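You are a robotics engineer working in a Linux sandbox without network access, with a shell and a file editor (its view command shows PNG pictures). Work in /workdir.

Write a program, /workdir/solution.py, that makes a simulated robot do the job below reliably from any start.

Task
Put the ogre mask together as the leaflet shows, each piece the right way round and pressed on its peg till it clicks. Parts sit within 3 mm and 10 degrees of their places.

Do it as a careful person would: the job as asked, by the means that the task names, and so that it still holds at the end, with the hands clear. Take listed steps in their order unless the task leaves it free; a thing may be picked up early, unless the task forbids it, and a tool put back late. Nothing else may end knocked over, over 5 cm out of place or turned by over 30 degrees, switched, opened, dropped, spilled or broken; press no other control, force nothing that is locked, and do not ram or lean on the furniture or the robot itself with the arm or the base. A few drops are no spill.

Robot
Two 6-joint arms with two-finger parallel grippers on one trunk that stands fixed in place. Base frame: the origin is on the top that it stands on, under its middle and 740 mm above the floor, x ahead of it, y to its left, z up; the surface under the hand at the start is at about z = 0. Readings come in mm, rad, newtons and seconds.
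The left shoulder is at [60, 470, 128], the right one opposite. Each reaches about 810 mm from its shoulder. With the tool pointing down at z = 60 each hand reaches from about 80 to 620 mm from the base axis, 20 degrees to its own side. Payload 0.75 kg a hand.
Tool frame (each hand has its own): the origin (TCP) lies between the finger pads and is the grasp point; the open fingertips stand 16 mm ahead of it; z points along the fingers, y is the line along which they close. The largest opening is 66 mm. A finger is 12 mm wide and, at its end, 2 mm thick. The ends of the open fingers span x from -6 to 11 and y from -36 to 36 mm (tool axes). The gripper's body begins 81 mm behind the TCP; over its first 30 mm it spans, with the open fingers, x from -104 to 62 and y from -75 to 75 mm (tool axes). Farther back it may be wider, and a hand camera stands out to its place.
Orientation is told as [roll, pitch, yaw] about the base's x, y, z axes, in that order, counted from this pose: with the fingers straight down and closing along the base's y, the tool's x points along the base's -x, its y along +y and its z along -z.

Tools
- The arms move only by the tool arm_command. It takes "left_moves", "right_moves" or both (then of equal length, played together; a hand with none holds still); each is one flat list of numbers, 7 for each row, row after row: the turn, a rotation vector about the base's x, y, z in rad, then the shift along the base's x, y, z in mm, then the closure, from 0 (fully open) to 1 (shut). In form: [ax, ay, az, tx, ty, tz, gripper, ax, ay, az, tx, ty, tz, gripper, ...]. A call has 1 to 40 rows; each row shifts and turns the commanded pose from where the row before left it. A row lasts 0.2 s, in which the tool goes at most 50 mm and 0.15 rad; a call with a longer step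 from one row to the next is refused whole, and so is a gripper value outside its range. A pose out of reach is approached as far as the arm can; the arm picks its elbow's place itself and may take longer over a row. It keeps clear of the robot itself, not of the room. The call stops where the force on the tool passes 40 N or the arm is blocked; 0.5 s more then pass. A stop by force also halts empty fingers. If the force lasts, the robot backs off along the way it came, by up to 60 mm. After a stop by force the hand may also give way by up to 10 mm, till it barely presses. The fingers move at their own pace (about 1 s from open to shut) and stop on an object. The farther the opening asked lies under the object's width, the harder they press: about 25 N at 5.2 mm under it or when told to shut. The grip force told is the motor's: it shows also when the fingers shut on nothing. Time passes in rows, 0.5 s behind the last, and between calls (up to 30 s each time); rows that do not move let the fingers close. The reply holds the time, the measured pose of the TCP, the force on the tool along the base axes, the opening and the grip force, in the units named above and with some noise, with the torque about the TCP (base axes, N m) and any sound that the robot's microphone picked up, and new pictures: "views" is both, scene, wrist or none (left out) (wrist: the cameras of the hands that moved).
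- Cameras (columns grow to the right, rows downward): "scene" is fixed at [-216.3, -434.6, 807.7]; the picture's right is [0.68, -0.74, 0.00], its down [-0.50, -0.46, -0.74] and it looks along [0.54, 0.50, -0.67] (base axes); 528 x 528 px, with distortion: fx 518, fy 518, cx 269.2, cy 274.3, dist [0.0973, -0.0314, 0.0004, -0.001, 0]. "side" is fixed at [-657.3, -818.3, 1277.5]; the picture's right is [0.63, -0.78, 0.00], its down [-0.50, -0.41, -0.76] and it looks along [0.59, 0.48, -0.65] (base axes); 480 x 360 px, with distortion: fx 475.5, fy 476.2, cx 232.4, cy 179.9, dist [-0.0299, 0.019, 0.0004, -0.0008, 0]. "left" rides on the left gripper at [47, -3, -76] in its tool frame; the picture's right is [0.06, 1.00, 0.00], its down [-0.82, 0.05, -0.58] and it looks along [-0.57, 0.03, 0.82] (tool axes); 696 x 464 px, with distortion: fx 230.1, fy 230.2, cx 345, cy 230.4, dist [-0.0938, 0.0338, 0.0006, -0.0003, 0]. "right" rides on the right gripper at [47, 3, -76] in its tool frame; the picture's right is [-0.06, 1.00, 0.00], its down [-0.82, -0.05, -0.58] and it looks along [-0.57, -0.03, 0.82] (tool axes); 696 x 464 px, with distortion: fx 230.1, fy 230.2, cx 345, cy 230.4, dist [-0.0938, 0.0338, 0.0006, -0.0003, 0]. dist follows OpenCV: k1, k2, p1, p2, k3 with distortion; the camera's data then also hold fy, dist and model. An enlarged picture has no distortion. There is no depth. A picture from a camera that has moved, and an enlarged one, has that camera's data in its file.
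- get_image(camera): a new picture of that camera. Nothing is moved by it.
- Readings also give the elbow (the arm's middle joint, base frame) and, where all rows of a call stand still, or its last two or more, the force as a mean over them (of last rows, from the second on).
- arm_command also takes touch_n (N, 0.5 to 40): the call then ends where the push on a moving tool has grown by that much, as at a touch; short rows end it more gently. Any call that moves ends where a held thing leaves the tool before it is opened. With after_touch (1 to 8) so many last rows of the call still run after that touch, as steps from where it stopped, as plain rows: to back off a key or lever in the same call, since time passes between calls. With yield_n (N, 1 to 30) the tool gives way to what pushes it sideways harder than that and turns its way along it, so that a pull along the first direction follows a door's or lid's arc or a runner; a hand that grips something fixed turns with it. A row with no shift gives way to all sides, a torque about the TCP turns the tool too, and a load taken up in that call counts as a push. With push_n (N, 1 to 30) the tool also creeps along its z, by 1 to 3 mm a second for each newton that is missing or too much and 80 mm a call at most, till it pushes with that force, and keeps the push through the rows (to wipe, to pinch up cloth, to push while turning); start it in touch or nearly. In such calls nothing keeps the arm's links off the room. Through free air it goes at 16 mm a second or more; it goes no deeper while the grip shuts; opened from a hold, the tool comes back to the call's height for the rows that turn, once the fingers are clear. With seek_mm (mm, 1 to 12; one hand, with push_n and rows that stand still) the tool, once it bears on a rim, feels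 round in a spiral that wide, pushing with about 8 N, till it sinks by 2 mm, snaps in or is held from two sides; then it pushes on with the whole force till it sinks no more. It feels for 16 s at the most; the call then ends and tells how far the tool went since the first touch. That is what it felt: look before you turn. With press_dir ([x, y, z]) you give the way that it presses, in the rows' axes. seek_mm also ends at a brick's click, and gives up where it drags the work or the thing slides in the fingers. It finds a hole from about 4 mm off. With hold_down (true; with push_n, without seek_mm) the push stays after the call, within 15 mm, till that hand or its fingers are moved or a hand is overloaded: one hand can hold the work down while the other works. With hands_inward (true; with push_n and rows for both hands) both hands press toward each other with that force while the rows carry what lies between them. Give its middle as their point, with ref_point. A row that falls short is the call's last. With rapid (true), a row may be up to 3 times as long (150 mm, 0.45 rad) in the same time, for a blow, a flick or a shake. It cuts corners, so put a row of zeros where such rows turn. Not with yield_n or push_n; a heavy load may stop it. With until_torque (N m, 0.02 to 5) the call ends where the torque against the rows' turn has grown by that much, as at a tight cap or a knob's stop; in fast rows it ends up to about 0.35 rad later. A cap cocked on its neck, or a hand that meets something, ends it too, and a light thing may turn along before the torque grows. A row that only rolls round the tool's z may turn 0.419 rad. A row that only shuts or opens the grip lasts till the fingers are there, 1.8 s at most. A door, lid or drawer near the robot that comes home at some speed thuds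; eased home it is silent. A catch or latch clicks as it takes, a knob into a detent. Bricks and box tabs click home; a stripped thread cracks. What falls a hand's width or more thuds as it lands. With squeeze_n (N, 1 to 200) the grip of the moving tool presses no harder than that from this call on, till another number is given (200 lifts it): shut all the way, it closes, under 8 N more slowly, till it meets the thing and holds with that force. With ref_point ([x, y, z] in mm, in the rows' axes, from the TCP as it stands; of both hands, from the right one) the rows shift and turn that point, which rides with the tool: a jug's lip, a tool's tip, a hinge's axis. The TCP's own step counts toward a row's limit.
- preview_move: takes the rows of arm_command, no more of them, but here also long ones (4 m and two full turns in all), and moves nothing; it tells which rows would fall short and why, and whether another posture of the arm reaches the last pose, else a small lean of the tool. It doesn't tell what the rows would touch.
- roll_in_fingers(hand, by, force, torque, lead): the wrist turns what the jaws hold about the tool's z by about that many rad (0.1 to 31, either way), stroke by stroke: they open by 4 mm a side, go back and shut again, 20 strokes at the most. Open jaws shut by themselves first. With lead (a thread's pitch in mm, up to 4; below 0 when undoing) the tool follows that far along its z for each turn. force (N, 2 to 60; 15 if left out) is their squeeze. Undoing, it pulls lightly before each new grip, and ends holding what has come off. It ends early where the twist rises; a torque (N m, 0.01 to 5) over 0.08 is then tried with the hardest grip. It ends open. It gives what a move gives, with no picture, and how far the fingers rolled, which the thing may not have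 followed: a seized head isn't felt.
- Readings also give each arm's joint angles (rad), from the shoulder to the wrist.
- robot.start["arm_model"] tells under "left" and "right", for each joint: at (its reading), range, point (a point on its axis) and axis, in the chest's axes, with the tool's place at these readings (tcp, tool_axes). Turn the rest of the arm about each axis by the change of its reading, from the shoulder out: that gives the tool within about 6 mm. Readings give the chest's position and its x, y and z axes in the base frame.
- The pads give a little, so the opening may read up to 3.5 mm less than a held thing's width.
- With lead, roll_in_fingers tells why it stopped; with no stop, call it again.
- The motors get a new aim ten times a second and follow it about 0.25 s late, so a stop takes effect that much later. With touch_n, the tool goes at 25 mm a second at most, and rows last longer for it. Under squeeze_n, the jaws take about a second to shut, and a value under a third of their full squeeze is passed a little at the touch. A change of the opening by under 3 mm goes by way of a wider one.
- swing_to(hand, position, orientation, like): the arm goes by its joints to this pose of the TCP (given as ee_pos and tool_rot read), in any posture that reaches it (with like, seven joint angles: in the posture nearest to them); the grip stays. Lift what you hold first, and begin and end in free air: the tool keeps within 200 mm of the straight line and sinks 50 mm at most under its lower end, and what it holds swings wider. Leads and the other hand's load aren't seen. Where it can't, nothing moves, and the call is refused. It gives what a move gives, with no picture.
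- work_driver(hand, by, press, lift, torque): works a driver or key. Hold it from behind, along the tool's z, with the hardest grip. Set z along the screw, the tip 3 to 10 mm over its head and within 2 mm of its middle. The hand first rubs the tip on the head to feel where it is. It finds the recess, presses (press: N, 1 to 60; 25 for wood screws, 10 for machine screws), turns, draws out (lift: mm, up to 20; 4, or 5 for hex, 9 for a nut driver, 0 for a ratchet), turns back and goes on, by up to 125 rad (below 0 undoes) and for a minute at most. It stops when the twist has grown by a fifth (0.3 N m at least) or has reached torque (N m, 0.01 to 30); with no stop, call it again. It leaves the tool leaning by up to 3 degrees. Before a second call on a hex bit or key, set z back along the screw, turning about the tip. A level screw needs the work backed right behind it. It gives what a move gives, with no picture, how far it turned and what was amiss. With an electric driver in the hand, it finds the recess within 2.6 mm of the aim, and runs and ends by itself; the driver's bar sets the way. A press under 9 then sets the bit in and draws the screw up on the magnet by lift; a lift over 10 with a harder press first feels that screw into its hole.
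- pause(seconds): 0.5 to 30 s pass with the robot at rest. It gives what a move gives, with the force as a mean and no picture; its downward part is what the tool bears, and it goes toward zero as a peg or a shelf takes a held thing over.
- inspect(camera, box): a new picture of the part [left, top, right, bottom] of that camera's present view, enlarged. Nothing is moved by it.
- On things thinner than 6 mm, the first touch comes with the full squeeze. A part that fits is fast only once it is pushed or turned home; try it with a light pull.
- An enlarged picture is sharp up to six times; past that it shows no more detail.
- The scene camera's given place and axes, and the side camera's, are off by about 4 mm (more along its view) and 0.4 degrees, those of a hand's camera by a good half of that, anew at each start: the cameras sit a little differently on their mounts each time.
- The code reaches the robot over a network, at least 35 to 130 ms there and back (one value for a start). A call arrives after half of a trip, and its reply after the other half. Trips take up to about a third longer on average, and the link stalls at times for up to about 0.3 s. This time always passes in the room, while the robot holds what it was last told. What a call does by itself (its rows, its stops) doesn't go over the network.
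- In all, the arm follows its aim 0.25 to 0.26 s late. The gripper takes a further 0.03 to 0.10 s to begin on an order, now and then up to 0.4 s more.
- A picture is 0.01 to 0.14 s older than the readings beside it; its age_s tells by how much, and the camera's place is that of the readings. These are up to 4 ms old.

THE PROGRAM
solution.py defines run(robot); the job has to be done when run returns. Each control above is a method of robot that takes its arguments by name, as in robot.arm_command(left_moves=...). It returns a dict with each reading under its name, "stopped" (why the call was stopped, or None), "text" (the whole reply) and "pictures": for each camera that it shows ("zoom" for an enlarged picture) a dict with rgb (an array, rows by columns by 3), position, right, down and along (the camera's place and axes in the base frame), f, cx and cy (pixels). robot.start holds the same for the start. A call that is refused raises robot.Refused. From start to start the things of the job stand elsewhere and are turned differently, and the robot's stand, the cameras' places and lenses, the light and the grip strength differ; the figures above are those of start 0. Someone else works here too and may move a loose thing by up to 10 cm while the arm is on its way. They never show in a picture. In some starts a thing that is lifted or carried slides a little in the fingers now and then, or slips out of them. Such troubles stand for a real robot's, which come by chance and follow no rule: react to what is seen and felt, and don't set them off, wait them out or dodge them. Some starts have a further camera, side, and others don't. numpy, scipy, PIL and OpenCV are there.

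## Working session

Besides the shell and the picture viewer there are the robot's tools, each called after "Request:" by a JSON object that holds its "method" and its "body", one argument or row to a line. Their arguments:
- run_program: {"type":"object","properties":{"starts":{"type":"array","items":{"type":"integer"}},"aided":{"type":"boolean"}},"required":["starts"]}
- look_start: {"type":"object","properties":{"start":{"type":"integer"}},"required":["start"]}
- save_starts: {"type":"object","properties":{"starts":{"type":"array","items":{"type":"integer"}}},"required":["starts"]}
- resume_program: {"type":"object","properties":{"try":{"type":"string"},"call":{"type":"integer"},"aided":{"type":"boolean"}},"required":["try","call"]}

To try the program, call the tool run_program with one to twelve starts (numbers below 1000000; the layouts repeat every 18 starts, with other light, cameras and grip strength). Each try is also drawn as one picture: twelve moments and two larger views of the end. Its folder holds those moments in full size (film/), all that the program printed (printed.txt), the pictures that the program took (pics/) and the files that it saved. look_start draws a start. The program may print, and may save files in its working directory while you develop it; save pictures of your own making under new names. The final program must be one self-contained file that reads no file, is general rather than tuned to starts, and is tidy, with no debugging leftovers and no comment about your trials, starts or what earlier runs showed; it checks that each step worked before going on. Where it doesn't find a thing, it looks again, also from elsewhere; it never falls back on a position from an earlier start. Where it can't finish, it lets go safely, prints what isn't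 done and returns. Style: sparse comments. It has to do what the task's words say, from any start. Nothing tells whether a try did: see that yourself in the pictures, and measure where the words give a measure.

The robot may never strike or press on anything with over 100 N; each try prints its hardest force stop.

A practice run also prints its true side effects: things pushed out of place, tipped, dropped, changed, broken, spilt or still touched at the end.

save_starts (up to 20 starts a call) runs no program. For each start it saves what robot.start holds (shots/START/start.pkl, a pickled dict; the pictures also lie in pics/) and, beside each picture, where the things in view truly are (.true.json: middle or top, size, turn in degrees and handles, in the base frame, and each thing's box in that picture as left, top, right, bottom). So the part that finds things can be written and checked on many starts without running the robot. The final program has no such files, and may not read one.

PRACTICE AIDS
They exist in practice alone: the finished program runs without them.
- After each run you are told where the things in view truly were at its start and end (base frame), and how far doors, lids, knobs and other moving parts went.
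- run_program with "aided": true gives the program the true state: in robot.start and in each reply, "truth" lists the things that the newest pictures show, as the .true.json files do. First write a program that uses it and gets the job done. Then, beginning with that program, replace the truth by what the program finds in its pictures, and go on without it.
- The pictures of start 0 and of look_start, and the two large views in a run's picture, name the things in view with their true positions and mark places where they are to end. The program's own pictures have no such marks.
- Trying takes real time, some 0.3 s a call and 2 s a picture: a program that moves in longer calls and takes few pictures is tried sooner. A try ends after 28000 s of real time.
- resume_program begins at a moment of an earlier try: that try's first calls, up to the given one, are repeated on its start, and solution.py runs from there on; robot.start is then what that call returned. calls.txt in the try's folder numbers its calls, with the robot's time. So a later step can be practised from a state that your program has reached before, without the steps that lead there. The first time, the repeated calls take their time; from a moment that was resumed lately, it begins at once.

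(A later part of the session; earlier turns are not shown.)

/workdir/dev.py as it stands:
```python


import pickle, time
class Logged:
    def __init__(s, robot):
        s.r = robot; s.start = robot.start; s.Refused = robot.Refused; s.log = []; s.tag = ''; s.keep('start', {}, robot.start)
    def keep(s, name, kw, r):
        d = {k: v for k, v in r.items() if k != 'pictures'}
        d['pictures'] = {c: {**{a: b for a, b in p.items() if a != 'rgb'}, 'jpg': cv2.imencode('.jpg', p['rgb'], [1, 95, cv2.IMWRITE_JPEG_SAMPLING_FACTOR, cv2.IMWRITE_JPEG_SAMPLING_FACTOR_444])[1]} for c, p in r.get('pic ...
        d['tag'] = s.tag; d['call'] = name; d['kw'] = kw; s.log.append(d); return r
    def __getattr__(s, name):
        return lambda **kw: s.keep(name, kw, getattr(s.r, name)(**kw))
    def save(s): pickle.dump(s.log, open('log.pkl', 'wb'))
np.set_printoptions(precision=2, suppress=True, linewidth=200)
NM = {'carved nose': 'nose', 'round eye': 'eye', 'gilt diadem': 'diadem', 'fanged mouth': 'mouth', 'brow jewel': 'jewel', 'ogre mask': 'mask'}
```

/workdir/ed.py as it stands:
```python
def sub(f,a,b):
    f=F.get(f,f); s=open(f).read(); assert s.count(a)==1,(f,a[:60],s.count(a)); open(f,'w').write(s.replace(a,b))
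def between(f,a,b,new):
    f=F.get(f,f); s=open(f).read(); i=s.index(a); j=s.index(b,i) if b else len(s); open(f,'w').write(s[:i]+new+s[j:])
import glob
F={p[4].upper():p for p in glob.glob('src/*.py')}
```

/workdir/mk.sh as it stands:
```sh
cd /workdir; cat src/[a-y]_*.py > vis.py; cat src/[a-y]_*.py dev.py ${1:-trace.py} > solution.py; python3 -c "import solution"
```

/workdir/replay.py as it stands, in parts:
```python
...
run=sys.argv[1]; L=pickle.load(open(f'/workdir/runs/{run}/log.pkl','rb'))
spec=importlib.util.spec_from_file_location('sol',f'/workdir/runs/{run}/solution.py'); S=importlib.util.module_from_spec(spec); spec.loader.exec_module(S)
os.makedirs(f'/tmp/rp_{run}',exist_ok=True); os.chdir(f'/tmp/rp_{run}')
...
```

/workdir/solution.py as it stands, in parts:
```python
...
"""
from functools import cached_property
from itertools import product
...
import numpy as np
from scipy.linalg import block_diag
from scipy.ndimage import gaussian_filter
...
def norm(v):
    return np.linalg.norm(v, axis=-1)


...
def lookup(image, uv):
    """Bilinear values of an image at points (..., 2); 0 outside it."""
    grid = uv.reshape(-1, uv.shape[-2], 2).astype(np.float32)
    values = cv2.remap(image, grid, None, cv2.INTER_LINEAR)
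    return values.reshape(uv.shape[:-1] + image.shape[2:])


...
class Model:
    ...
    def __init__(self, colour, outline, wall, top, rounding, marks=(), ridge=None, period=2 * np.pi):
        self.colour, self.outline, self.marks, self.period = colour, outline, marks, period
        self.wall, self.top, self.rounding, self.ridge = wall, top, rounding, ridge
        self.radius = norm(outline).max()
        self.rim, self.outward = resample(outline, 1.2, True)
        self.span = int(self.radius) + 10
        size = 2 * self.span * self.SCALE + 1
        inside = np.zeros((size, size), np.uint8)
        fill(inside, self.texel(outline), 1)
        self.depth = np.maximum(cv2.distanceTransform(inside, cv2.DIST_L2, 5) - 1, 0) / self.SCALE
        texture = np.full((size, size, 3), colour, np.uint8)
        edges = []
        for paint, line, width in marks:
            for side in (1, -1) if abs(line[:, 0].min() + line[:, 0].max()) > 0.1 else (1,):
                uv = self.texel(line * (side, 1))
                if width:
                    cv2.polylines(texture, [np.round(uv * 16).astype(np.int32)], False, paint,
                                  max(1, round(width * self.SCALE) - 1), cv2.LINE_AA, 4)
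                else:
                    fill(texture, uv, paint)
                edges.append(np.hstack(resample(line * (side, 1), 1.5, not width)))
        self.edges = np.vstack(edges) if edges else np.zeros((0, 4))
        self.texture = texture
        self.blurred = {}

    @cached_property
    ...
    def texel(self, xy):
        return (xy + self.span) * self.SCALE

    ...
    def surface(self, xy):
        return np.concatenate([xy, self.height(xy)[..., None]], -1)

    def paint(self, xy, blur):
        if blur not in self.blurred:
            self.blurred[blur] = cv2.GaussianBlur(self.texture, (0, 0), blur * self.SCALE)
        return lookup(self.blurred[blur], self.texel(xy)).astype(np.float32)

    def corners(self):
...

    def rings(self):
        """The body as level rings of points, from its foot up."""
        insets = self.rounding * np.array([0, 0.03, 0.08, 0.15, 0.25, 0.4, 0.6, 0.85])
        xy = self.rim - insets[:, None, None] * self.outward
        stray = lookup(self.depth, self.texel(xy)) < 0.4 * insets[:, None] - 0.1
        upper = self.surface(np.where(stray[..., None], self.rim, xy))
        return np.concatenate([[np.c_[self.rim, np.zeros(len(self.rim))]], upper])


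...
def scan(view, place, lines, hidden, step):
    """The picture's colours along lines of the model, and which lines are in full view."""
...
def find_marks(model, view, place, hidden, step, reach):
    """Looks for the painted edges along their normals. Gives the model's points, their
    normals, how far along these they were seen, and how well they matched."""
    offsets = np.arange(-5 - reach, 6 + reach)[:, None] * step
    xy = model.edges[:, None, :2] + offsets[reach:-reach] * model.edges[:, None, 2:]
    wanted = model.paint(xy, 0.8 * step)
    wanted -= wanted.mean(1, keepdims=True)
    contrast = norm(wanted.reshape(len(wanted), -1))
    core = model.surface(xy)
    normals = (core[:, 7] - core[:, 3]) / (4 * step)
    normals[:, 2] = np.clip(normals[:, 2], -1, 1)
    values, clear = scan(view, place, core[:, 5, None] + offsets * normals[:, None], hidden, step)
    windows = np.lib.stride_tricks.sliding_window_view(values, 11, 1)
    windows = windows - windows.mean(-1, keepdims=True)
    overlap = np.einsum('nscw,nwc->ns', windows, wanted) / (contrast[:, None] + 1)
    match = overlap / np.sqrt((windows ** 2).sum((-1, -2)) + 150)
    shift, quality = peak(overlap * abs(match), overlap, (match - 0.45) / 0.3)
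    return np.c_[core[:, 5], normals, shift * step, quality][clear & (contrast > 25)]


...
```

Request:
{"method": "run_program", "body": {
  "starts": [49,50,51,52,53,54,55,56,57,58,59,60]
}}

```text
start 49: the simulator could not run this start; take another

start 50: the program ran to its end; ended at 1765 s after 741 calls; force stops 0; side effects: none; picture: runs/028_start50/film.png
truly, at the start (base frame, mm): ogre mask middle [276.0, -107.0, 19.0], turned -110.0 degrees; carved nose middle [427.0, 49.0, 15.0], turned -121.0 degrees; round eye middle [339.0, 143.0, 10.0], turned -31.0 degrees; round eye middle [510.0, 134.0, 10.0], turned -97.0 degrees; gilt diadem middle [421.0, 187.0, 12.0], turned 143.0 degrees; eyebrow middle [72.0, 32.0, 8.0], turned -54.0 degrees; eyebrow middle [179.0, 136.0, 8.0], turned -141.0 degrees; fanged mouth middle [170.0, 310.0, 8.0], turned 143.0 degrees; moustache middle [495.0, 287.0, 8.0], turned -138.0 degrees; ear ornament middle [348.0, 290.0, 10.0], turned 85.0 degrees; ear ornament middle [573.0, 206.0, 10.0], turned -11.0 degrees; brow jewel middle [230.0, 174.0, 8.0], turned 137.0 degrees; leaflet middle [583.0, -159.0, 133.0], turned -99.0 degrees
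truly, at the end (base frame, mm): ogre mask middle [276.0, -107.0, 19.0], turned -110.0 degrees; carved nose middle [276.0, -107.0, 45.0], turned -110.0 degrees; round eye middle [310.0, -84.0, 40.0], turned -51.0 degrees; round eye middle [287.0, -147.0, 40.0], turned -118.0 degrees; gilt diadem middle [365.0, -140.0, 42.0], turned -110.0 degrees; eyebrow middle [315.0, -160.0, 38.0], turned -110.0 degrees; eyebrow middle [340.0, -92.0, 38.0], turned -111.0 degrees; fanged mouth middle [207.0, -82.0, 38.0], turned -110.0 degrees; moustache middle [238.0, -93.0, 38.0], turned -110.0 degrees; ear ornament middle [313.0, -25.0, 24.0], turned 70.0 degrees; ear ornament middle [250.0, -194.0, 24.0], turned -110.0 degrees; brow jewel middle [359.0, -138.0, 53.0], turned 120.0 degrees; leaflet middle [583.0, -159.0, 133.0], turned -99.0 degrees; enamel tin middle [518.0, -569.0, 26.0], turned -99.0 degrees; enamel tin middle [586.0, -525.0, 26.0], turned -99.0 degrees; desk fan speed dial middle [539.0, 679.0, 202.0], turned to 0.0 degrees (shut 0.0, open 120.0)
truly, parts that move: desk fan speed dial turns from 0 (shut) to 120 (open) degrees: 0 at the start, 0 to 0 on the way, 0 at the end
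The mask is put together.
cpu 216 mounted 11 setbacks 0 []

start 51: the simulator could not run this start; take another

start 52: the simulator could not run this start; take another

start 53: the program ran to its end; ended at 1656 s after 759 calls; force stops 0; side effects: none; picture: runs/028_start53/film.png
truly, at the start (base frame, mm): ogre mask middle [305.0, -94.0, 19.0], turned -108.0 degrees; carved nose middle [362.0, 120.0, 15.0], turned -125.0 degrees; round eye middle [160.0, 325.0, 10.0], turned -117.0 degrees; round eye middle [242.0, 282.0, 10.0], turned 110.0 degrees; gilt diadem middle [548.0, 172.0, 12.0], turned -139.0 degrees; eyebrow middle [477.0, 368.0, 8.0], turned -46.0 degrees; eyebrow middle [146.0, 129.0, 8.0], turned -101.0 degrees; fanged mouth middle [140.0, 39.0, 8.0], turned -38.0 degrees; moustache middle [599.0, 346.0, 8.0], turned 121.0 degrees; ear ornament middle [493.0, 264.0, 10.0], turned 135.0 degrees; ear ornament middle [436.0, 175.0, 10.0], turned 120.0 degrees; brow jewel middle [345.0, 194.0, 8.0], turned 128.0 degrees; leaflet middle [619.0, -124.0, 133.0], turned -99.0 degrees
truly, at the end (base frame, mm): ogre mask middle [304.0, -95.0, 19.0], turned -108.0 degrees; carved nose middle [305.0, -95.0, 45.0], turned -108.0 degrees; round eye middle [338.0, -70.0, 40.0], turned -135.0 degrees; round eye middle [317.0, -135.0, 40.0], turned 92.0 degrees; gilt diadem middle [395.0, -125.0, 42.0], turned -108.0 degrees; eyebrow middle [368.0, -78.0, 38.0], turned -105.0 degrees; eyebrow middle [346.0, -146.0, 38.0], turned -107.0 degrees; fanged mouth middle [234.0, -72.0, 38.0], turned -108.0 degrees; moustache middle [267.0, -83.0, 38.0], turned -108.0 degrees; ear ornament middle [338.0, -11.0,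 24.0], turned 72.0 degrees; ear ornament middle [282.0, -182.0, 24.0], turned 72.0 degrees; brow jewel middle [389.0, -123.0, 53.0], turned 110.0 degrees; enamel tin middle [553.0, -534.0, 26.0], turned -99.0 degrees; enamel tin middle [621.0, -489.0, 26.0], turned -99.0 degrees; leaflet middle [619.0, -124.0, 133.0], turned -99.0 degrees; enamel tin middle [535.0, -642.0, 26.0], turned -99.0 degrees
The mask is put together.
cpu 220 mounted 11 setbacks 1 ['see_piece: the ear ornament is not where it was']

start 54: the program ran to its end; ended at 1680 s after 742 calls; force stops 0; side effects: none; picture: runs/028_start54/film.png
truly, at the start (base frame, mm): ogre mask middle [309.0, -107.0, 19.0], turned -99.0 degrees; carved nose middle [151.0, 45.0, 15.0], turned -160.0 degrees; round eye middle [370.0, 213.0, 10.0], turned 22.0 degrees; round eye middle [517.0, 334.0, 10.0], turned -64.0 degrees; gilt diadem middle [451.0, 108.0, 12.0], turned -90.0 degrees; eyebrow middle [102.0, 284.0, 8.0], turned -143.0 degrees; eyebrow middle [317.0, 281.0, 8.0], turned 120.0 degrees; fanged mouth middle [280.0, 241.0, 8.0], turned 141.0 degrees; moustache middle [665.0, 238.0, 8.0], turned -15.0 degrees; ear ornament middle [362.0, 352.0, 10.0], turned 98.0 degrees; ear ornament middle [507.0, 189.0, 10.0], turned 36.0 degrees; brow jewel middle [313.0, 149.0, 8.0], turned -17.0 degrees; enamel tin middle [553.0, -534.0, 26.0], turned -99.0 degrees; enamel tin middle [535.0, -642.0, 26.0], turned -99.0 degrees; enamel tin middle [621.0, -489.0, 26.0], turned -99.0 degrees; enamel tin middle [603.0, -598.0, 26.0], turned -99.0 degrees
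truly, at the end (base frame, mm): ogre mask middle [308.0, -108.0, 19.0], turned -99.0 degrees; carved nose middle [308.0, -108.0, 45.0], turned -99.0 degrees; round eye middle [326.0, -145.0, 40.0], turned 15.0 degrees; round eye middle [337.0, -78.0, 40.0], turned -71.0 degrees; gilt diadem middle [402.0, -123.0, 42.0], turned -99.0 degrees; eyebrow middle [356.0, -152.0, 38.0], turned -99.0 degrees; eyebrow middle [368.0, -81.0, 38.0], turned -100.0 degrees; fanged mouth middle [235.0, -96.0, 38.0], turned -99.0 degrees; moustache middle [268.0, -102.0, 38.0], turned -99.0 degrees; ear ornament middle [328.0, -20.0, 24.0], turned 82.0 degrees; ear ornament middle [300.0, -198.0, 24.0], turned -99.0 degrees; brow jewel middle [396.0, -122.0, 53.0], turned -25.0 degrees; enamel tin middle [553.0, -534.0, 26.0], turned -99.0 degrees; enamel tin middle [621.0, -489.0, 26.0], turned -99.0 degrees; leaflet middle [619.0, -124.0, 133.0], turned -99.0 degrees; enamel tin middle [535.0, -642.0, 26.0], turned -99.0 degrees
truly, parts that move: desk fan speed dial turns from 0 (shut) to 120 (open) degrees: 0 at the start, 0 to 0 on the way, 0 at the end
The mask is put together.
cpu 200 mounted 11 setbacks 0 []

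start 55: the program ran to its end; ended at 1871 s after 796 calls; force stops 0; side effects: none; picture: runs/028_start55/film.png
truly, at the start (base frame, mm): ogre mask middle [280.0, -110.0, 19.0], turned -99.0 degrees; carved nose middle [319.0, 33.0, 15.0], turned -90.0 degrees; round eye middle [95.0, 5.0, 10.0], turned -67.0 degrees; round eye middle [111.0, 86.0, 10.0], turned -141.0 degrees; gilt diadem middle [445.0, 58.0, 12.0], turned 45.0 degrees; eyebrow middle [153.0, 35.0, 8.0], turned -86.0 degrees; eyebrow middle [209.0, 116.0, 8.0], turned -169.0 degrees; fanged mouth middle [275.0, 257.0, 8.0], turned -25.0 degrees; moustache middle [93.0, 269.0, 8.0], turned -149.0 degrees; ear ornament middle [393.0, 174.0, 10.0], turned -107.0 degrees; ear ornament middle [316.0, 167.0, 10.0], turned 41.0 degrees; brow jewel middle [369.0, 312.0, 8.0], turned 42.0 degrees; leaflet middle [583.0, -159.0, 133.0], turned -99.0 degrees
truly, at the end (base frame, mm): ogre mask middle [278.0, -112.0, 19.0], turned -100.0 degrees; carved nose middle [279.0, -112.0, 45.0], turned -100.0 degrees; round eye middle [308.0, -82.0, 40.0], turned -36.0 degrees; round eye middle [296.0, -149.0, 40.0], turned 178.0 degrees; gilt diadem middle [372.0, -129.0, 42.0], turned -100.0 degrees; eyebrow middle [326.0, -157.0, 38.0], turned -100.0 degrees; eyebrow middle [339.0, -86.0, 38.0], turned -101.0 degrees; fanged mouth middle [206.0, -99.0, 38.0], turned -100.0 degrees; moustache middle [239.0, -105.0, 38.0], turned -100.0 degrees; ear ornament middle [300.0, -24.0, 24.0], turned -100.0 degrees; ear ornament middle [268.0, -201.0, 24.0], turned -100.0 degrees; brow jewel middle [366.0, -127.0, 53.0], turned 31.0 degrees; leaflet middle [583.0, -159.0, 133.0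], turned -99.0 degrees; enamel tin middle [518.0, -569.0, 26.0], turned -99.0 degrees; enamel tin middle [586.0, -525.0, 26.0], turned -99.0 degrees; enamel tin middle [500.0, -678.0, 26.0], turned -99.0 degrees
truly, parts that move: desk fan speed dial turns from 0 (shut) to 120 (open) degrees: 0 at the start, 0 to 0 on the way, 0 at the end
The mask is put together.
cpu 227 mounted 11 setbacks 2 ['see_piece: the mouth is not where it was', 'mount: stopped in row 10 (right hand): the held thing left the tool; t']

start 56: the program ran to its end; ended at 1635 s after 718 calls; force stops 0; side effects: none; picture: runs/028_start56/film.png
truly, at the start (base frame, mm): ogre mask middle [272.0, -91.0, 19.0], turned -91.0 degrees; carved nose middle [254.0, 169.0, 15.0], turned 137.0 degrees; round eye middle [497.0, 210.0, 10.0], turned 62.0 degrees; round eye middle [109.0, 160.0, 10.0], turned -30.0 degrees; gilt diadem middle [454.0, 112.0, 12.0], turned -93.0 degrees; eyebrow middle [101.0, 30.0, 8.0], turned 4.0 degrees; eyebrow middle [295.0, 267.0, 8.0], turned 100.0 degrees; fanged mouth middle [100.0, 291.0, 8.0], turned 8.0 degrees; moustache middle [384.0, 211.0, 8.0], turned -106.0 degrees; ear ornament middle [587.0, 302.0, 10.0], turned -158.0 degrees; ear ornament middle [221.0, 353.0, 10.0], turned 144.0 degrees; brow jewel middle [428.0, 313.0, 8.0], turned -178.0 degrees; leaflet middle [596.0, -143.0, 133.0], turned -99.0 degrees; desk fan speed dial middle [575.0, 714.0, 202.0], turned to 0.0 degrees (shut 0.0, open 120.0); desk fan middle [644.0, 703.0, 355.0], turned -99.0 degrees; desk fan vanes middle [603.0, 710.0, 420.0], turned to 0.0 degrees (shut 0.0, open 180.0)
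truly, at the end (base frame, mm): ogre mask middle [270.0, -95.0, 19.0], turned -91.0 degrees; carved nose middle [270.0, -95.0, 45.0], turned -91.0 degrees; round eye middle [294.0, -62.0, 40.0], turned 61.0 degrees; round eye middle [293.0, -130.0, 40.0], turned -32.0 degrees; gilt diadem middle [365.0, -97.0, 42.0], turned -91.0 degrees; eyebrow middle [324.0, -132.0, 38.0], turned -90.0 degrees; eyebrow middle [325.0, -60.0, 38.0], turned -91.0 degrees; fanged mouth middle [196.0, -94.0, 38.0], turned -91.0 degrees; moustache middle [230.0, -95.0, 38.0], turned -91.0 degrees; ear ornament middle [274.0, -186.0, 24.0], turned 91.0 degrees; ear ornament middle [277.0, -6.0, 24.0], turned 90.0 degrees; brow jewel middle [359.0, -97.0, 53.0], turned -176.0 degrees; enamel tin middle [553.0, -534.0, 26.0], turned -99.0 degrees; leaflet middle [596.0, -143.0, 133.0], turned -99.0 degrees; enamel tin middle [621.0, -489.0, 26.0], turned -99.0 degrees; enamel tin middle [535.0, -642.0, 26.0], turned -99.0 degrees
truly, parts that move: desk fan speed dial turns from 0 (shut) to 120 (open) degrees: 0 at the start, 0 to 0 on the way, 0 at the end; desk fan vanes turns from 0 (shut) to 180 (open) degrees: 0 at the start, 0 to 0 on the way, 0 at the end
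The mask is put together.
cpu 207 mounted 11 setbacks 0 []

start 57: the program ran to its end; ended at 1666 s after 719 calls; force stops 0; side effects: none; picture: runs/028_start57/film.png
truly, at the start (base frame, mm): ogre mask middle [235.0, -130.0, 19.0], turned -95.0 degrees; carved nose middle [287.0, 99.0, 15.0], turned -78.0 degrees; round eye middle [292.0, 313.0, 10.0], turned -12.0 degrees; round eye middle [137.0, 99.0, 10.0], turned -122.0 degrees; gilt diadem middle [429.0, 80.0, 12.0], turned -85.0 degrees; eyebrow middle [179.0, 293.0, 8.0], turned 166.0 degrees; eyebrow middle [183.0, 152.0, 8.0], turned -82.0 degrees; fanged mouth middle [281.0, 191.0, 8.0], turned 43.0 degrees; moustache middle [408.0, 271.0, 8.0], turned 127.0 degrees; ear ornament middle [472.0, 351.0, 10.0], turned 50.0 degrees; ear ornament middle [537.0, 177.0, 10.0], turned 2.0 degrees; brow jewel middle [272.0, 267.0, 8.0], turned 43.0 degrees; leaflet middle [583.0, -159.0, 133.0], turned -99.0 degrees; desk fan speed dial middle [539.0, 679.0, 202.0], turned to 0.0 degrees (shut 0.0, open 120.0); desk fan middle [608.0, 667.0, 355.0], turned -99.0 degrees
truly, at the end (base frame, mm): ogre mask middle [233.0, -134.0, 19.0], turned -96.0 degrees; carved nose middle [234.0, -134.0, 45.0], turned -95.0 degrees; round eye middle [261.0, -103.0, 40.0], turned -18.0 degrees; round eye middle [254.0, -170.0, 40.0], turned -157.0 degrees; gilt diadem middle [328.0, -144.0, 42.0], turned -96.0 degrees; eyebrow middle [292.0, -104.0, 38.0], turned -96.0 degrees; eyebrow middle [285.0, -175.0, 38.0], turned -96.0 degrees; fanged mouth middle [160.0, -127.0, 38.0], turned -96.0 degrees; moustache middle [194.0, -130.0, 38.0], turned -96.0 degrees; ear ornament middle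 [248.0, -45.0, 24.0], turned -96.0 degrees; ear ornament middle [231.0, -224.0, 24.0], turned -95.0 degrees; brow jewel middle [322.0, -143.0, 53.0], turned 40.0 degrees; leaflet middle [583.0, -159.0, 133.0], turned -99.0 degrees; enamel tin middle [518.0, -569.0, 26.0], turned -99.0 degrees; enamel tin middle [586.0, -525.0, 26.0], turned -99.0 degrees; enamel tin middle [500.0, -678.0, 26.0], turned -99.0 degrees
truly, parts that move: desk fan speed dial turns from 0 (shut) to 120 (open) degrees: 0 at the start, 0 to 0 on the way, 0 at the end
The mask is put together.
cpu 204 mounted 11 setbacks 0 []

start 58: the program ran to its end; ended at 1761 s after 759 calls; force stops 0; side effects: none; picture: runs/028_start58/film.png
truly, at the start (base frame, mm): ogre mask middle [308.0, -72.0, 19.0], turned -107.0 degrees; carved nose middle [330.0, 110.0, 15.0], turned -110.0 degrees; round eye middle [234.0, 150.0, 10.0], turned -152.0 degrees; round eye middle [487.0, 318.0, 10.0], turned 86.0 degrees; gilt diadem middle [640.0, 320.0, 12.0], turned -36.0 degrees; eyebrow middle [216.0, 300.0, 8.0], turned 140.0 degrees; eyebrow middle [114.0, 151.0, 8.0], turned -80.0 degrees; fanged mouth middle [97.0, 300.0, 8.0], turned 140.0 degrees; moustache middle [357.0, 207.0, 8.0], turned 133.0 degrees; ear ornament middle [464.0, 133.0, 10.0], turned -26.0 degrees; ear ornament middle [518.0, 197.0, 10.0], turned 72.0 degrees; brow jewel middle [262.0, 193.0, 8.0], turned -134.0 degrees; leaflet middle [597.0, -132.0, 133.0], turned -101.0 degrees
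truly, at the end (base frame, mm): ogre mask middle [306.0, -73.0, 19.0], turned -107.0 degrees; carved nose middle [307.0, -73.0, 45.0], turned -107.0 degrees; round eye middle [319.0, -113.0, 40.0], turned -168.0 degrees; round eye middle [340.0, -48.0, 40.0], turned 69.0 degrees; gilt diadem middle [398.0, -102.0, 42.0], turned -107.0 degrees; eyebrow middle [370.0, -55.0, 38.0], turned -108.0 degrees; eyebrow middle [348.0, -124.0, 38.0], turned -108.0 degrees; fanged mouth middle [236.0, -51.0, 38.0], turned -107.0 degrees; moustache middle [269.0, -62.0, 38.0], turned -107.0 degrees; ear ornament middle [286.0, -161.0, 24.0], turned -108.0 degrees; ear ornament middle [339.0, 11.0, 24.0], turned -106.0 degrees; brow jewel middle [392.0, -100.0, 53.0], turned -151.0 degrees; enamel tin middle [553.0, -534.0, 26.0], turned -99.0 degrees; leaflet middle [597.0, -132.0, 133.0], turned -101.0 degrees; enamel tin middle [535.0, -642.0, 26.0], turned -99.0 degrees; enamel tin middle [603.0, -598.0, 26.0], turned -99.0 degrees
truly, parts that move: desk fan speed dial turns from 0 (shut) to 120 (open) degrees: 0 at the start, 0 to 0 on the way, 0 at the end
The mask is put together.
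cpu 206 mounted 11 setbacks 0 []

start 59: the program ran to its end; ended at 1555 s after 659 calls; force stops 0; side effects: none; picture: runs/028_start59/film.png
truly, at the start (base frame, mm): ogre mask middle [275.0, -103.0, 19.0], turned -110.0 degrees; carved nose middle [220.0, 71.0, 15.0], turned -115.0 degrees; round eye middle [73.0, 70.0, 10.0], turned -167.0 degrees; round eye middle [138.0, 81.0, 10.0], turned -141.0 degrees; gilt diadem middle [429.0, 68.0, 12.0], turned -100.0 degrees; eyebrow middle [196.0, 322.0, 8.0], turned 112.0 degrees; eyebrow middle [529.0, 142.0, 8.0], turned 110.0 degrees; fanged mouth middle [73.0, 157.0, 8.0], turned -117.0 degrees; moustache middle [369.0, 214.0, 8.0], turned 20.0 degrees; ear ornament middle [108.0, 288.0, 10.0], turned 90.0 degrees; ear ornament middle [365.0, 336.0, 10.0], turned -146.0 degrees; brow jewel middle [599.0, 222.0, 8.0], turned 68.0 degrees; leaflet middle [583.0, -159.0, 133.0], turned -99.0 degrees
truly, at the end (base frame, mm): ogre mask middle [272.0, -106.0, 19.0], turned -110.0 degrees; carved nose middle [273.0, -106.0, 45.0], turned -110.0 degrees; round eye middle [307.0, -82.0, 40.0], turned -127.0 degrees; round eye middle [283.0, -146.0, 40.0], turned 169.0 degrees; gilt diadem middle [362.0, -139.0, 42.0], turned -110.0 degrees; eyebrow middle [336.0, -91.0, 38.0], turned -111.0 degrees; eyebrow middle [311.0, -158.0, 38.0], turned -110.0 degrees; fanged mouth middle [203.0, -80.0, 38.0], turned -110.0 degrees; moustache middle [235.0, -92.0, 38.0], turned -111.0 degrees; ear ornament middle [247.0, -192.0, 24.0], turned 69.0 degrees; ear ornament middle [309.0, -23.0, 24.0], turned 70.0 degrees; brow jewel middle [356.0, -137.0, 53.0], turned 52.0 degrees; enamel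 tin middle [518.0, -569.0, 26.0], turned -99.0 degrees; leaflet middle [583.0, -159.0, 133.0], turned -99.0 degrees; enamel tin middle [586.0, -525.0, 26.0], turned -99.0 degrees; desk fan speed dial middle [539.0, 679.0, 202.0], turned to 0.0 degrees (shut 0.0, open 120.0)
truly, parts that move: desk fan speed dial turns from 0 (shut) to 120 (open) degrees: 0 at the start, 0 to 0 on the way, 0 at the end
The mask is put together.
cpu 192 mounted 11 setbacks 1 ['see_piece: the mouth is not where it was']

start 60: the program ran to its end; ended at 1633 s after 720 calls; force stops 0; side effects: none; picture: runs/028_start60/film.png
truly, at the start (base frame, mm): ogre mask middle [270.0, -124.0, 19.0], turned -111.0 degrees; carved nose middle [580.0, 238.0, 15.0], turned -82.0 degrees; round eye middle [204.0, 250.0, 10.0], turned 173.0 degrees; round eye middle [120.0, 313.0, 10.0], turned 64.0 degrees; gilt diadem middle [458.0, 106.0, 12.0], turned 75.0 degrees; eyebrow middle [144.0, 34.0, 8.0], turned -161.0 degrees; eyebrow middle [510.0, 200.0, 8.0], turned 108.0 degrees; fanged mouth middle [231.0, 174.0, 8.0], turned -163.0 degrees; moustache middle [355.0, 157.0, 8.0], turned -106.0 degrees; ear ornament middle [95.0, 134.0, 10.0], turned -81.0 degrees; ear ornament middle [407.0, 289.0, 10.0], turned 18.0 degrees; brow jewel middle [329.0, 241.0, 8.0], turned -136.0 degrees; leaflet middle [583.0, -159.0, 133.0], turned -99.0 degrees
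truly, at the end (base frame, mm): ogre mask middle [268.0, -127.0, 19.0], turned -112.0 degrees; carved nose middle [269.0, -127.0, 45.0], turned -112.0 degrees; round eye middle [278.0, -167.0, 40.0], turned 150.0 degrees; round eye middle [304.0, -104.0, 40.0], turned 48.0 degrees; gilt diadem middle [357.0, -163.0, 42.0], turned -112.0 degrees; eyebrow middle [306.0, -181.0, 38.0], turned -112.0 degrees; eyebrow middle [333.0, -114.0, 38.0], turned -113.0 degrees; fanged mouth middle [200.0, -99.0, 38.0], turned -112.0 degrees; moustache middle [232.0, -112.0, 38.0], turned -112.0 degrees; ear ornament middle [240.0, -212.0, 24.0], turned -112.0 degrees; ear ornament middle [308.0, -46.0, 24.0], turned -111.0 degrees; brow jewel middle [351.0, -160.0, 53.0], turned -133.0 degrees; leaflet middle [583.0, -159.0, 133.0], turned -99.0 degrees; enamel tin middle [518.0, -569.0, 26.0], turned -99.0 degrees; desk fan speed dial middle [539.0, 679.0, 202.0], turned to 0.0 degrees (shut 0.0, open 120.0); enamel tin middle [500.0, -678.0, 26.0], turned -99.0 degrees
truly, parts that move: desk fan speed dial turns from 0 (shut) to 120 (open) degrees: 0 at the start, 0 to 0 on the way, 0 at the end
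The mask is put together.
cpu 217 mounted 11 setbacks 0 []
```

```bash
cd /workdir; ls -la runs/028_start49 runs/028_start51 runs/028_start52 2>&1 | head -40; for s in 49 51 52; do tail -n 3 runs/028_start$s/trace.txt runs/028_start$s/calls.txt 2>&1| cut -c1-200; done; free -m; cat /sys/fs/cgroup/memory.max /sys/fs/cgroup/memory.peak /sys/fs/cgroup/memory.events 2>/dev/null; df -h /workdir /tmp | cat; du -sh runs
```

```text
runs/028_start49:
total 188
drwxr-xr-x  4 agent agent   4096 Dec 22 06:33 .
drwxr-xr-x 83 agent agent   4096 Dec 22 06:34 ..
drwxr-xr-x  2 agent agent  32768 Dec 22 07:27 .link
drwxr-xr-x  2 agent agent  12288 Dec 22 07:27 pics
-rw-r--r--  1 agent agent      0 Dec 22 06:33 printed.txt
-rw-r--r--  1 agent agent 104338 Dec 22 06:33 solution.py
-rw-r--r--  1 agent agent  24056 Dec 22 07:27 trace.txt

runs/028_start51:
total 124
drwxr-xr-x  4 agent agent   4096 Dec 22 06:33 .
drwxr-xr-x 83 agent agent   4096 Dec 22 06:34 ..
drwxr-xr-x  2 agent agent   4096 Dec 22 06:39 .link
drwxr-xr-x  2 agent agent   4096 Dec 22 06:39 pics
-rw-r--r--  1 agent agent      0 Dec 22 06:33 printed.txt
-rw-r--r--  1 agent agent 104338 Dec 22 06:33 solution.py
-rw-r--r--  1 agent agent   3828 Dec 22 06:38 trace.txt

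runs/028_start52:
total 124
drwxr-xr-x  4 agent agent   4096 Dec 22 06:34 .
drwxr-xr-x 83 agent agent   4096 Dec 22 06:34 ..
drwxr-xr-x  2 agent agent   4096 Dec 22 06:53 .link
drwxr-xr-x  2 agent agent   4096 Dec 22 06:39 pics
-rw-r--r--  1 agent agent      0 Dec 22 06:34 printed.txt
-rw-r--r--  1 agent agent 104338 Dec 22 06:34 solution.py
-rw-r--r--  1 agent agent   3754 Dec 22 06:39 trace.txt
==> runs/028_start49/trace.txt <==
 502 > fetch ear ornament <89.8 8.0 -15.6 | 0.0 0.0 0.0>
 502  > bring_near ear ornament<520.3 133.6 0.0 | 0.0 0.0 73.6> ((0.33 <0.0 0.0 12.0 | 0.0 0.0 90.0>) (0.60 <0.0 0.0 12.0 | 0.0 0.0 -90.0>))
 502   > pick L ear ornament<520.3 133.6 0.0 | 0.0 0.0 73.6> <0.0 0.0 5.0 | -22.9 0.0 -90.0>
tail: cannot open 'runs/028_start49/calls.txt' for reading: No such file or directory
==> runs/028_start51/trace.txt <==
  82  > find_stray nose [225.28  43.8 ]
  85   odd_spots R nose [154. 137. 105.] -> ([240.  64.   8.]) [0] 
  85   > study nose [240.  64.   8.] [154. 137. 105.]
tail: cannot open 'runs/028_start51/calls.txt' for reading: No such file or directory
==> runs/028_start52/trace.txt <==
  90  see_mask R -> True [0] fit(0.96,505)mask<259.8 -121.3 30.0 | 0.0 0.0 -89.9>
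  90  see_both R -> True [1] nose rel <-0.3 0.2 14.0 | 0.2 0.3 0.1>
  91  descend R <259.8 -121.3 40.5 | 0.0 0.0 -89.9> 1.00 -> -0.82 [1] <0.6 -0.3 -0.8 | 0.4 0.6 0.1>
tail: cannot open 'runs/028_start52/calls.txt' for reading: No such file or directory
               total        used        free      shared  buff/cache   available
Mem:            3984         278        3799          13          60        3706
Swap:              0           0           0
Filesystem      Size  Used Avail Use% Mounted on
/dev/vda        252G  5.6G   76G   7% /
/dev/vda        252G  5.6G   76G   7% /
3.8G	runs
```

```bash
cd /workdir && python stats.py 026 028_start5[03-9] 028_start60; grep -n -A22 "held thing left" runs/028_start55/trace.txt | cut -c1-150 | head -40
```

```text
nose          mounts 15 on 0 jams 0 press 0 rel nan sd nan off [-0.1 -0.3  0.6] 15 jam z []
eye           mounts 30 on 2 jams 0 press 2 rel [ 0.  -0.3  3.6  0.8  2.1  0.2] sd [0.2 0.1 1.  0.1 0.6 0.1] off [-0.1 -0.   0.8] 30 jam z []
diadem        mounts 15 on 0 jams 0 press 0 rel nan sd nan off [0.2 0.3 0.5] 15 jam z []
eyebrow       mounts 30 on 1 jams 0 press 1 rel [ 0.5  0.9 -0.4  1.1  1.2 -0.6] sd [0. 0. 0. 0. 0. 0.] off [0.3 0.3 0.2] 30 jam z []
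mouth         mounts 16 on 0 jams 0 press 0 rel nan sd nan off [-0.1  0.3  0.3] 15 jam z []
moustache     mounts 15 on 12 jams 3 press 15 rel [ 0.3  0.1  3.6  0.3  0.6 -0. ] sd [0.2 0.3 0.5 0.3 0.9 0.2] off [-0.1 -0.1  1.3] 15 jam z [4.7 5.2 5.4]
ear ornament  mounts 30 on 29 jams 2 press 30 rel [0.1 0.  3.3 0.8 1.4 0. ] sd [0.3 0.4 0.9 0.5 0.7 0.2] off [-0.   0.2  0.4] 30 jam z [5.5 5.8]
jewel         mounts 15 on 0 jams 0 press 0 rel nan sd nan off [-0.   0.3  0.1] 181 jam z []
('028_start55', 'mouth', '395  ** right stopped in row 10 (right hand): the held thing left the tool; the commanded ')
193: 395  ** right stopped in row 10 (right hand): the held thing left the tool; the commanded pose is now the measured one heard=None 
194: 395 !! mount: stopped in row 10 (right hand): the held thing left the tool; the commanded pose is now the measured one
195- 395 > recover 
196- 397 > retrieve mouth <0.0 -72.1 0.0 | 0.0 0.0 0.0>
197- 397  > find_stray mouth [200.72 -94.62]
198- 399   odd_spots R mouth [189. 172. 132.] -> ([168. -36.   8.] [116.  -4.   8.]) [0] 
199- 399   > study mouth [168. -36.   8.] [189. 172. 132.]
200- 413    all round 0.95 tilt 180 mid [142.9 -23.1   6.1]
201- 413    all round 0.95 tilt 180 mid [142.9 -23.    5.9]
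202- 413   < study -> (0.95 <142.9 -23.0 13.3 | -179.1 -15.9 -141.7>) [14] 
203- 413  < find_stray -> <142.9 -23.0 13.3 | -179.1 -15.9 -141.7> [16] 
204- 413  > move_stray mouth <142.9 -23.0 13.3 | -179.1 -15.9 -141.7>
205- 424   descend R <142.2 -24.3 3.2 | 0.2 -0.1 151.9> 1.50 -> -0.24 [6] <0.2 0.3 -0.2 | -0.8 -0.4 0.2>
206- 425   take R mouth <142.9 -23.0 13.3 | -179.1 -15.9 -141.7> -> None [1] w 25.2
207- 435   descend R <321.9 -389.5 37.7 | -113.2 -1.7 -88.6> 4 1.50 -> 3.91 [5] <4.7 -0.2 1.1 | 0.2 -0.6 -0.0>
208- 438  > find_stray mouth [ 320. -380.]
209- 441   odd_spots R mouth [201. 184. 145.] -> ([ 352. -328.    8.]) [0] 
210- 441   > study mouth [ 352. -328.    8.] [201. 184. 145.]
211- 454    all round 0.99 tilt 1 mid [ 352.9 -330.8    8.1]
212- 454    all round 0.99 tilt 1 mid [ 352.9 -330.8    8.1]
213- 454   < study -> (0.99 <352.8 -330.7 0.7 | 0.5 -0.2 81.5>) [13] 
214- 454  < find_stray -> <352.8 -330.7 0.7 | 0.5 -0.2 81.5> [16] 
215- 454 > fetch mouth <0.0 -72.1 0.0 | 0.0 0.0 0.0>
216- 454  > pick R mouth<352.8 -330.7 0.0 | 0.0 0.0 81.5> <0.0 -1.5 6.5 | 0.0 0.0 180.0>/workdir/stats.py:19: RuntimeWarning: Mean of empty slice.
  print(f'{n:13s} mounts {P[n]} on {len(a)} jams {len(j)} press {PR[n]} rel',a.mean(0),'sd',a.std(0),'off',np.mean(OFF[n],0)[:3] if OFF[n] else '',len(OFF[n]),'jam z',np.sort(j[:,2])[:6])
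numpy/_core/_methods.py:144: RuntimeWarning: invalid value encountered in scalar divide
  ret = ret.dtype.type(ret / rcount)
numpy/_core/_methods.py:222: RuntimeWarning: Degrees of freedom <= 0 for slice
  ret = _var(a, axis=axis, dtype=dtype, out=out, ddof=ddof,
numpy/_core/_methods.py:180: RuntimeWarning: invalid value encountered in divide
  arrmean = um.true_divide(arrmean, div, out=arrmean,
numpy/_core/_methods.py:214: RuntimeWarning: invalid value encountered in scalar divide
  ret = ret.dtype.type(ret / rcount)
```

```bash
cd /workdir && cat > p6.py <<'EOF'
from ed import *
sub('A','from functools import cached_property','from functools import cache, cached_property, lru_cache')
sub('B','''        self.texture = texture
        self.blurred = {}
''','''        self.texture = texture
''')
sub('B','''    def paint(self, xy, blur):
        if blur not in self.blurred:
            self.blurred[blur] = cv2.GaussianBlur(self.texture, (0, 0), blur * self.SCALE)
        return lookup(self.blurred[blur], self.texel(xy)).astype(np.float32)
''','''    @lru_cache(maxsize=4)
    def blurred(self, blur):
        return cv2.GaussianBlur(self.texture, (0, 0), blur * self.SCALE)

    def paint(self, xy, blur):
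        return lookup(self.blurred(blur), self.texel(xy)).astype(np.float32)

    @cache
    def profiles(self, step):
        """Each painted edge's place, the way across it, and how the colour varies along that way."""
        xy = self.edges[:, None, :2] + np.arange(-5, 6)[:, None] * step * self.edges[:, None, 2:]
        colours, points = self.paint(xy, 0.8 * step), self.surface(xy)
        across = (points[:, 7] - points[:, 3]) / (4 * step)
        across[:, 2] = np.clip(across[:, 2], -1, 1)
        return points[:, 5], across, colours - colours.mean(1, keepdims=True)
''')
sub('B','''    def rings(self):''','''    @cache
    def rings(self):''')
between('D','''    xy = model.edges[:, None, :2] + offsets[reach:-reach]''','''    windows = np.lib.stride_tricks.sliding_window_view(values, 11, 1)''','''    points, normals, wanted = model.profiles(step)
    contrast = norm(wanted.reshape(len(wanted), -1))
    values, clear = scan(view, place, points[:, None] + offsets * normals[:, None], hidden, step)
''')
sub('D',"np.c_[core[:, 5], normals,","np.c_[points, normals,")
s=open(F['D']).read().replace('np.lib.stride_tricks.sliding_window_view','sliding_window_view'); open(F['D'],'w').write(s)
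sub('A','from scipy.linalg','from numpy.lib.stride_tricks import sliding_window_view\nfrom scipy.linalg')
sub('replay.py',"f'/workdir/runs/{run}/solution.py')","os.environ.get('SOL',f'/workdir/runs/{run}/solution.py'))")
EOF
PYTHONPATH=. python p6.py && bash mk.sh && time SOL=/workdir/solution.py OMP_NUM_THREADS=1 python mem.py replay.py 028_start55 2>&1 | tail -3; diff /tmp/rp_028_start55/trace.txt runs/028_start55/trace.txt | wc -l
```

```text
The mask is put together.
cpu 125 mounted 11 setbacks 2 ['see_piece: the mouth is not where it was', 'mount: stopped in row 10 (right hand): the held thing left the tool; t']
peak MB 328.90625 now 266.4375
0
real	2m1.960s
user	2m4.874s
sys	0m1.296s
```

```bash
cd /workdir; tail -n 22 runs/028_start51/trace.txt | cut -c1-170
```

```text
  58    see_held L -> True [1] fit(0.85,135) w 51.2 grasp <-0.8 2.8 3.9 | 0.4 0.1 -0.0>
  63    descend L <222.0 42.0 -1.0 | 0.0 0.0 -69.3> 3 1.50 -> 1.86 [5] <0.5 0.6 1.9 | 0.0 -1.3 -0.2>
  65  > pick R nose<222.8 41.8 0.0 | 0.0 0.0 -69.5> <0.0 2.3 6.0 | 0.0 0.0 180.0>
  70   see_piece R nose<222.8 41.8 0.0 | 0.0 0.0 -69.5> True -> None [1] fit(0.80,156)nose<222.9 43.3 0.0 | 0.0 0.0 -69.7>
  72   see_piece R nose<222.9 43.3 0.0 | 0.0 0.0 -69.7> False -> None [1] fit(0.96,186)nose<222.9 43.4 0.0 | 0.0 0.0 -69.7>
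  76   descend R <225.0 44.2 6.0 | 0.0 0.0 110.3> 1.20 -> -0.99 [4] <-0.2 0.7 -1.0 | -0.3 -0.7 -0.4>
  77   take R nose <222.9 43.4 0.0 | 0.0 0.0 -69.7> -> None [1] w 51.1
  79   see_held R -> False [1] fit(0.05,8) w 38.8 grasp <0.2 2.3 5.0 | 0.3 0.7 179.6>
  79  !! pick: the nose sits oddly in the fingers
  79 !! fetch: the nose sits oddly in the fingers
  79 > recover 
  79  > set_aside R
  79   > put_down R <210.0 42.0 0.3 | -0.5 0.6 -98.4>
  80    ** right stopped in row 1 (right hand): the held thing left the tool; the commanded pose is now the measured one heard=None 
  80   !! put_down: stopped in row 1 (right hand): the held thing left the tool; the commanded pose is now the measured one
  80  !! set_aside: stopped in row 1 (right hand): the held thing left the tool; the commanded pose is now the measured one
  80 !! recover: stopped in row 1 (right hand): the held thing left the tool; the commanded pose is now the measured one
  80 > recover 
  82 > retrieve nose <0.0 0.0 0.0 | 0.0 0.0 0.0>
  82  > find_stray nose [225.28  43.8 ]
  85   odd_spots R nose [154. 137. 105.] -> ([240.  64.   8.]) [0] 
  85   > study nose [240.  64.   8.] [154. 137. 105.]
```

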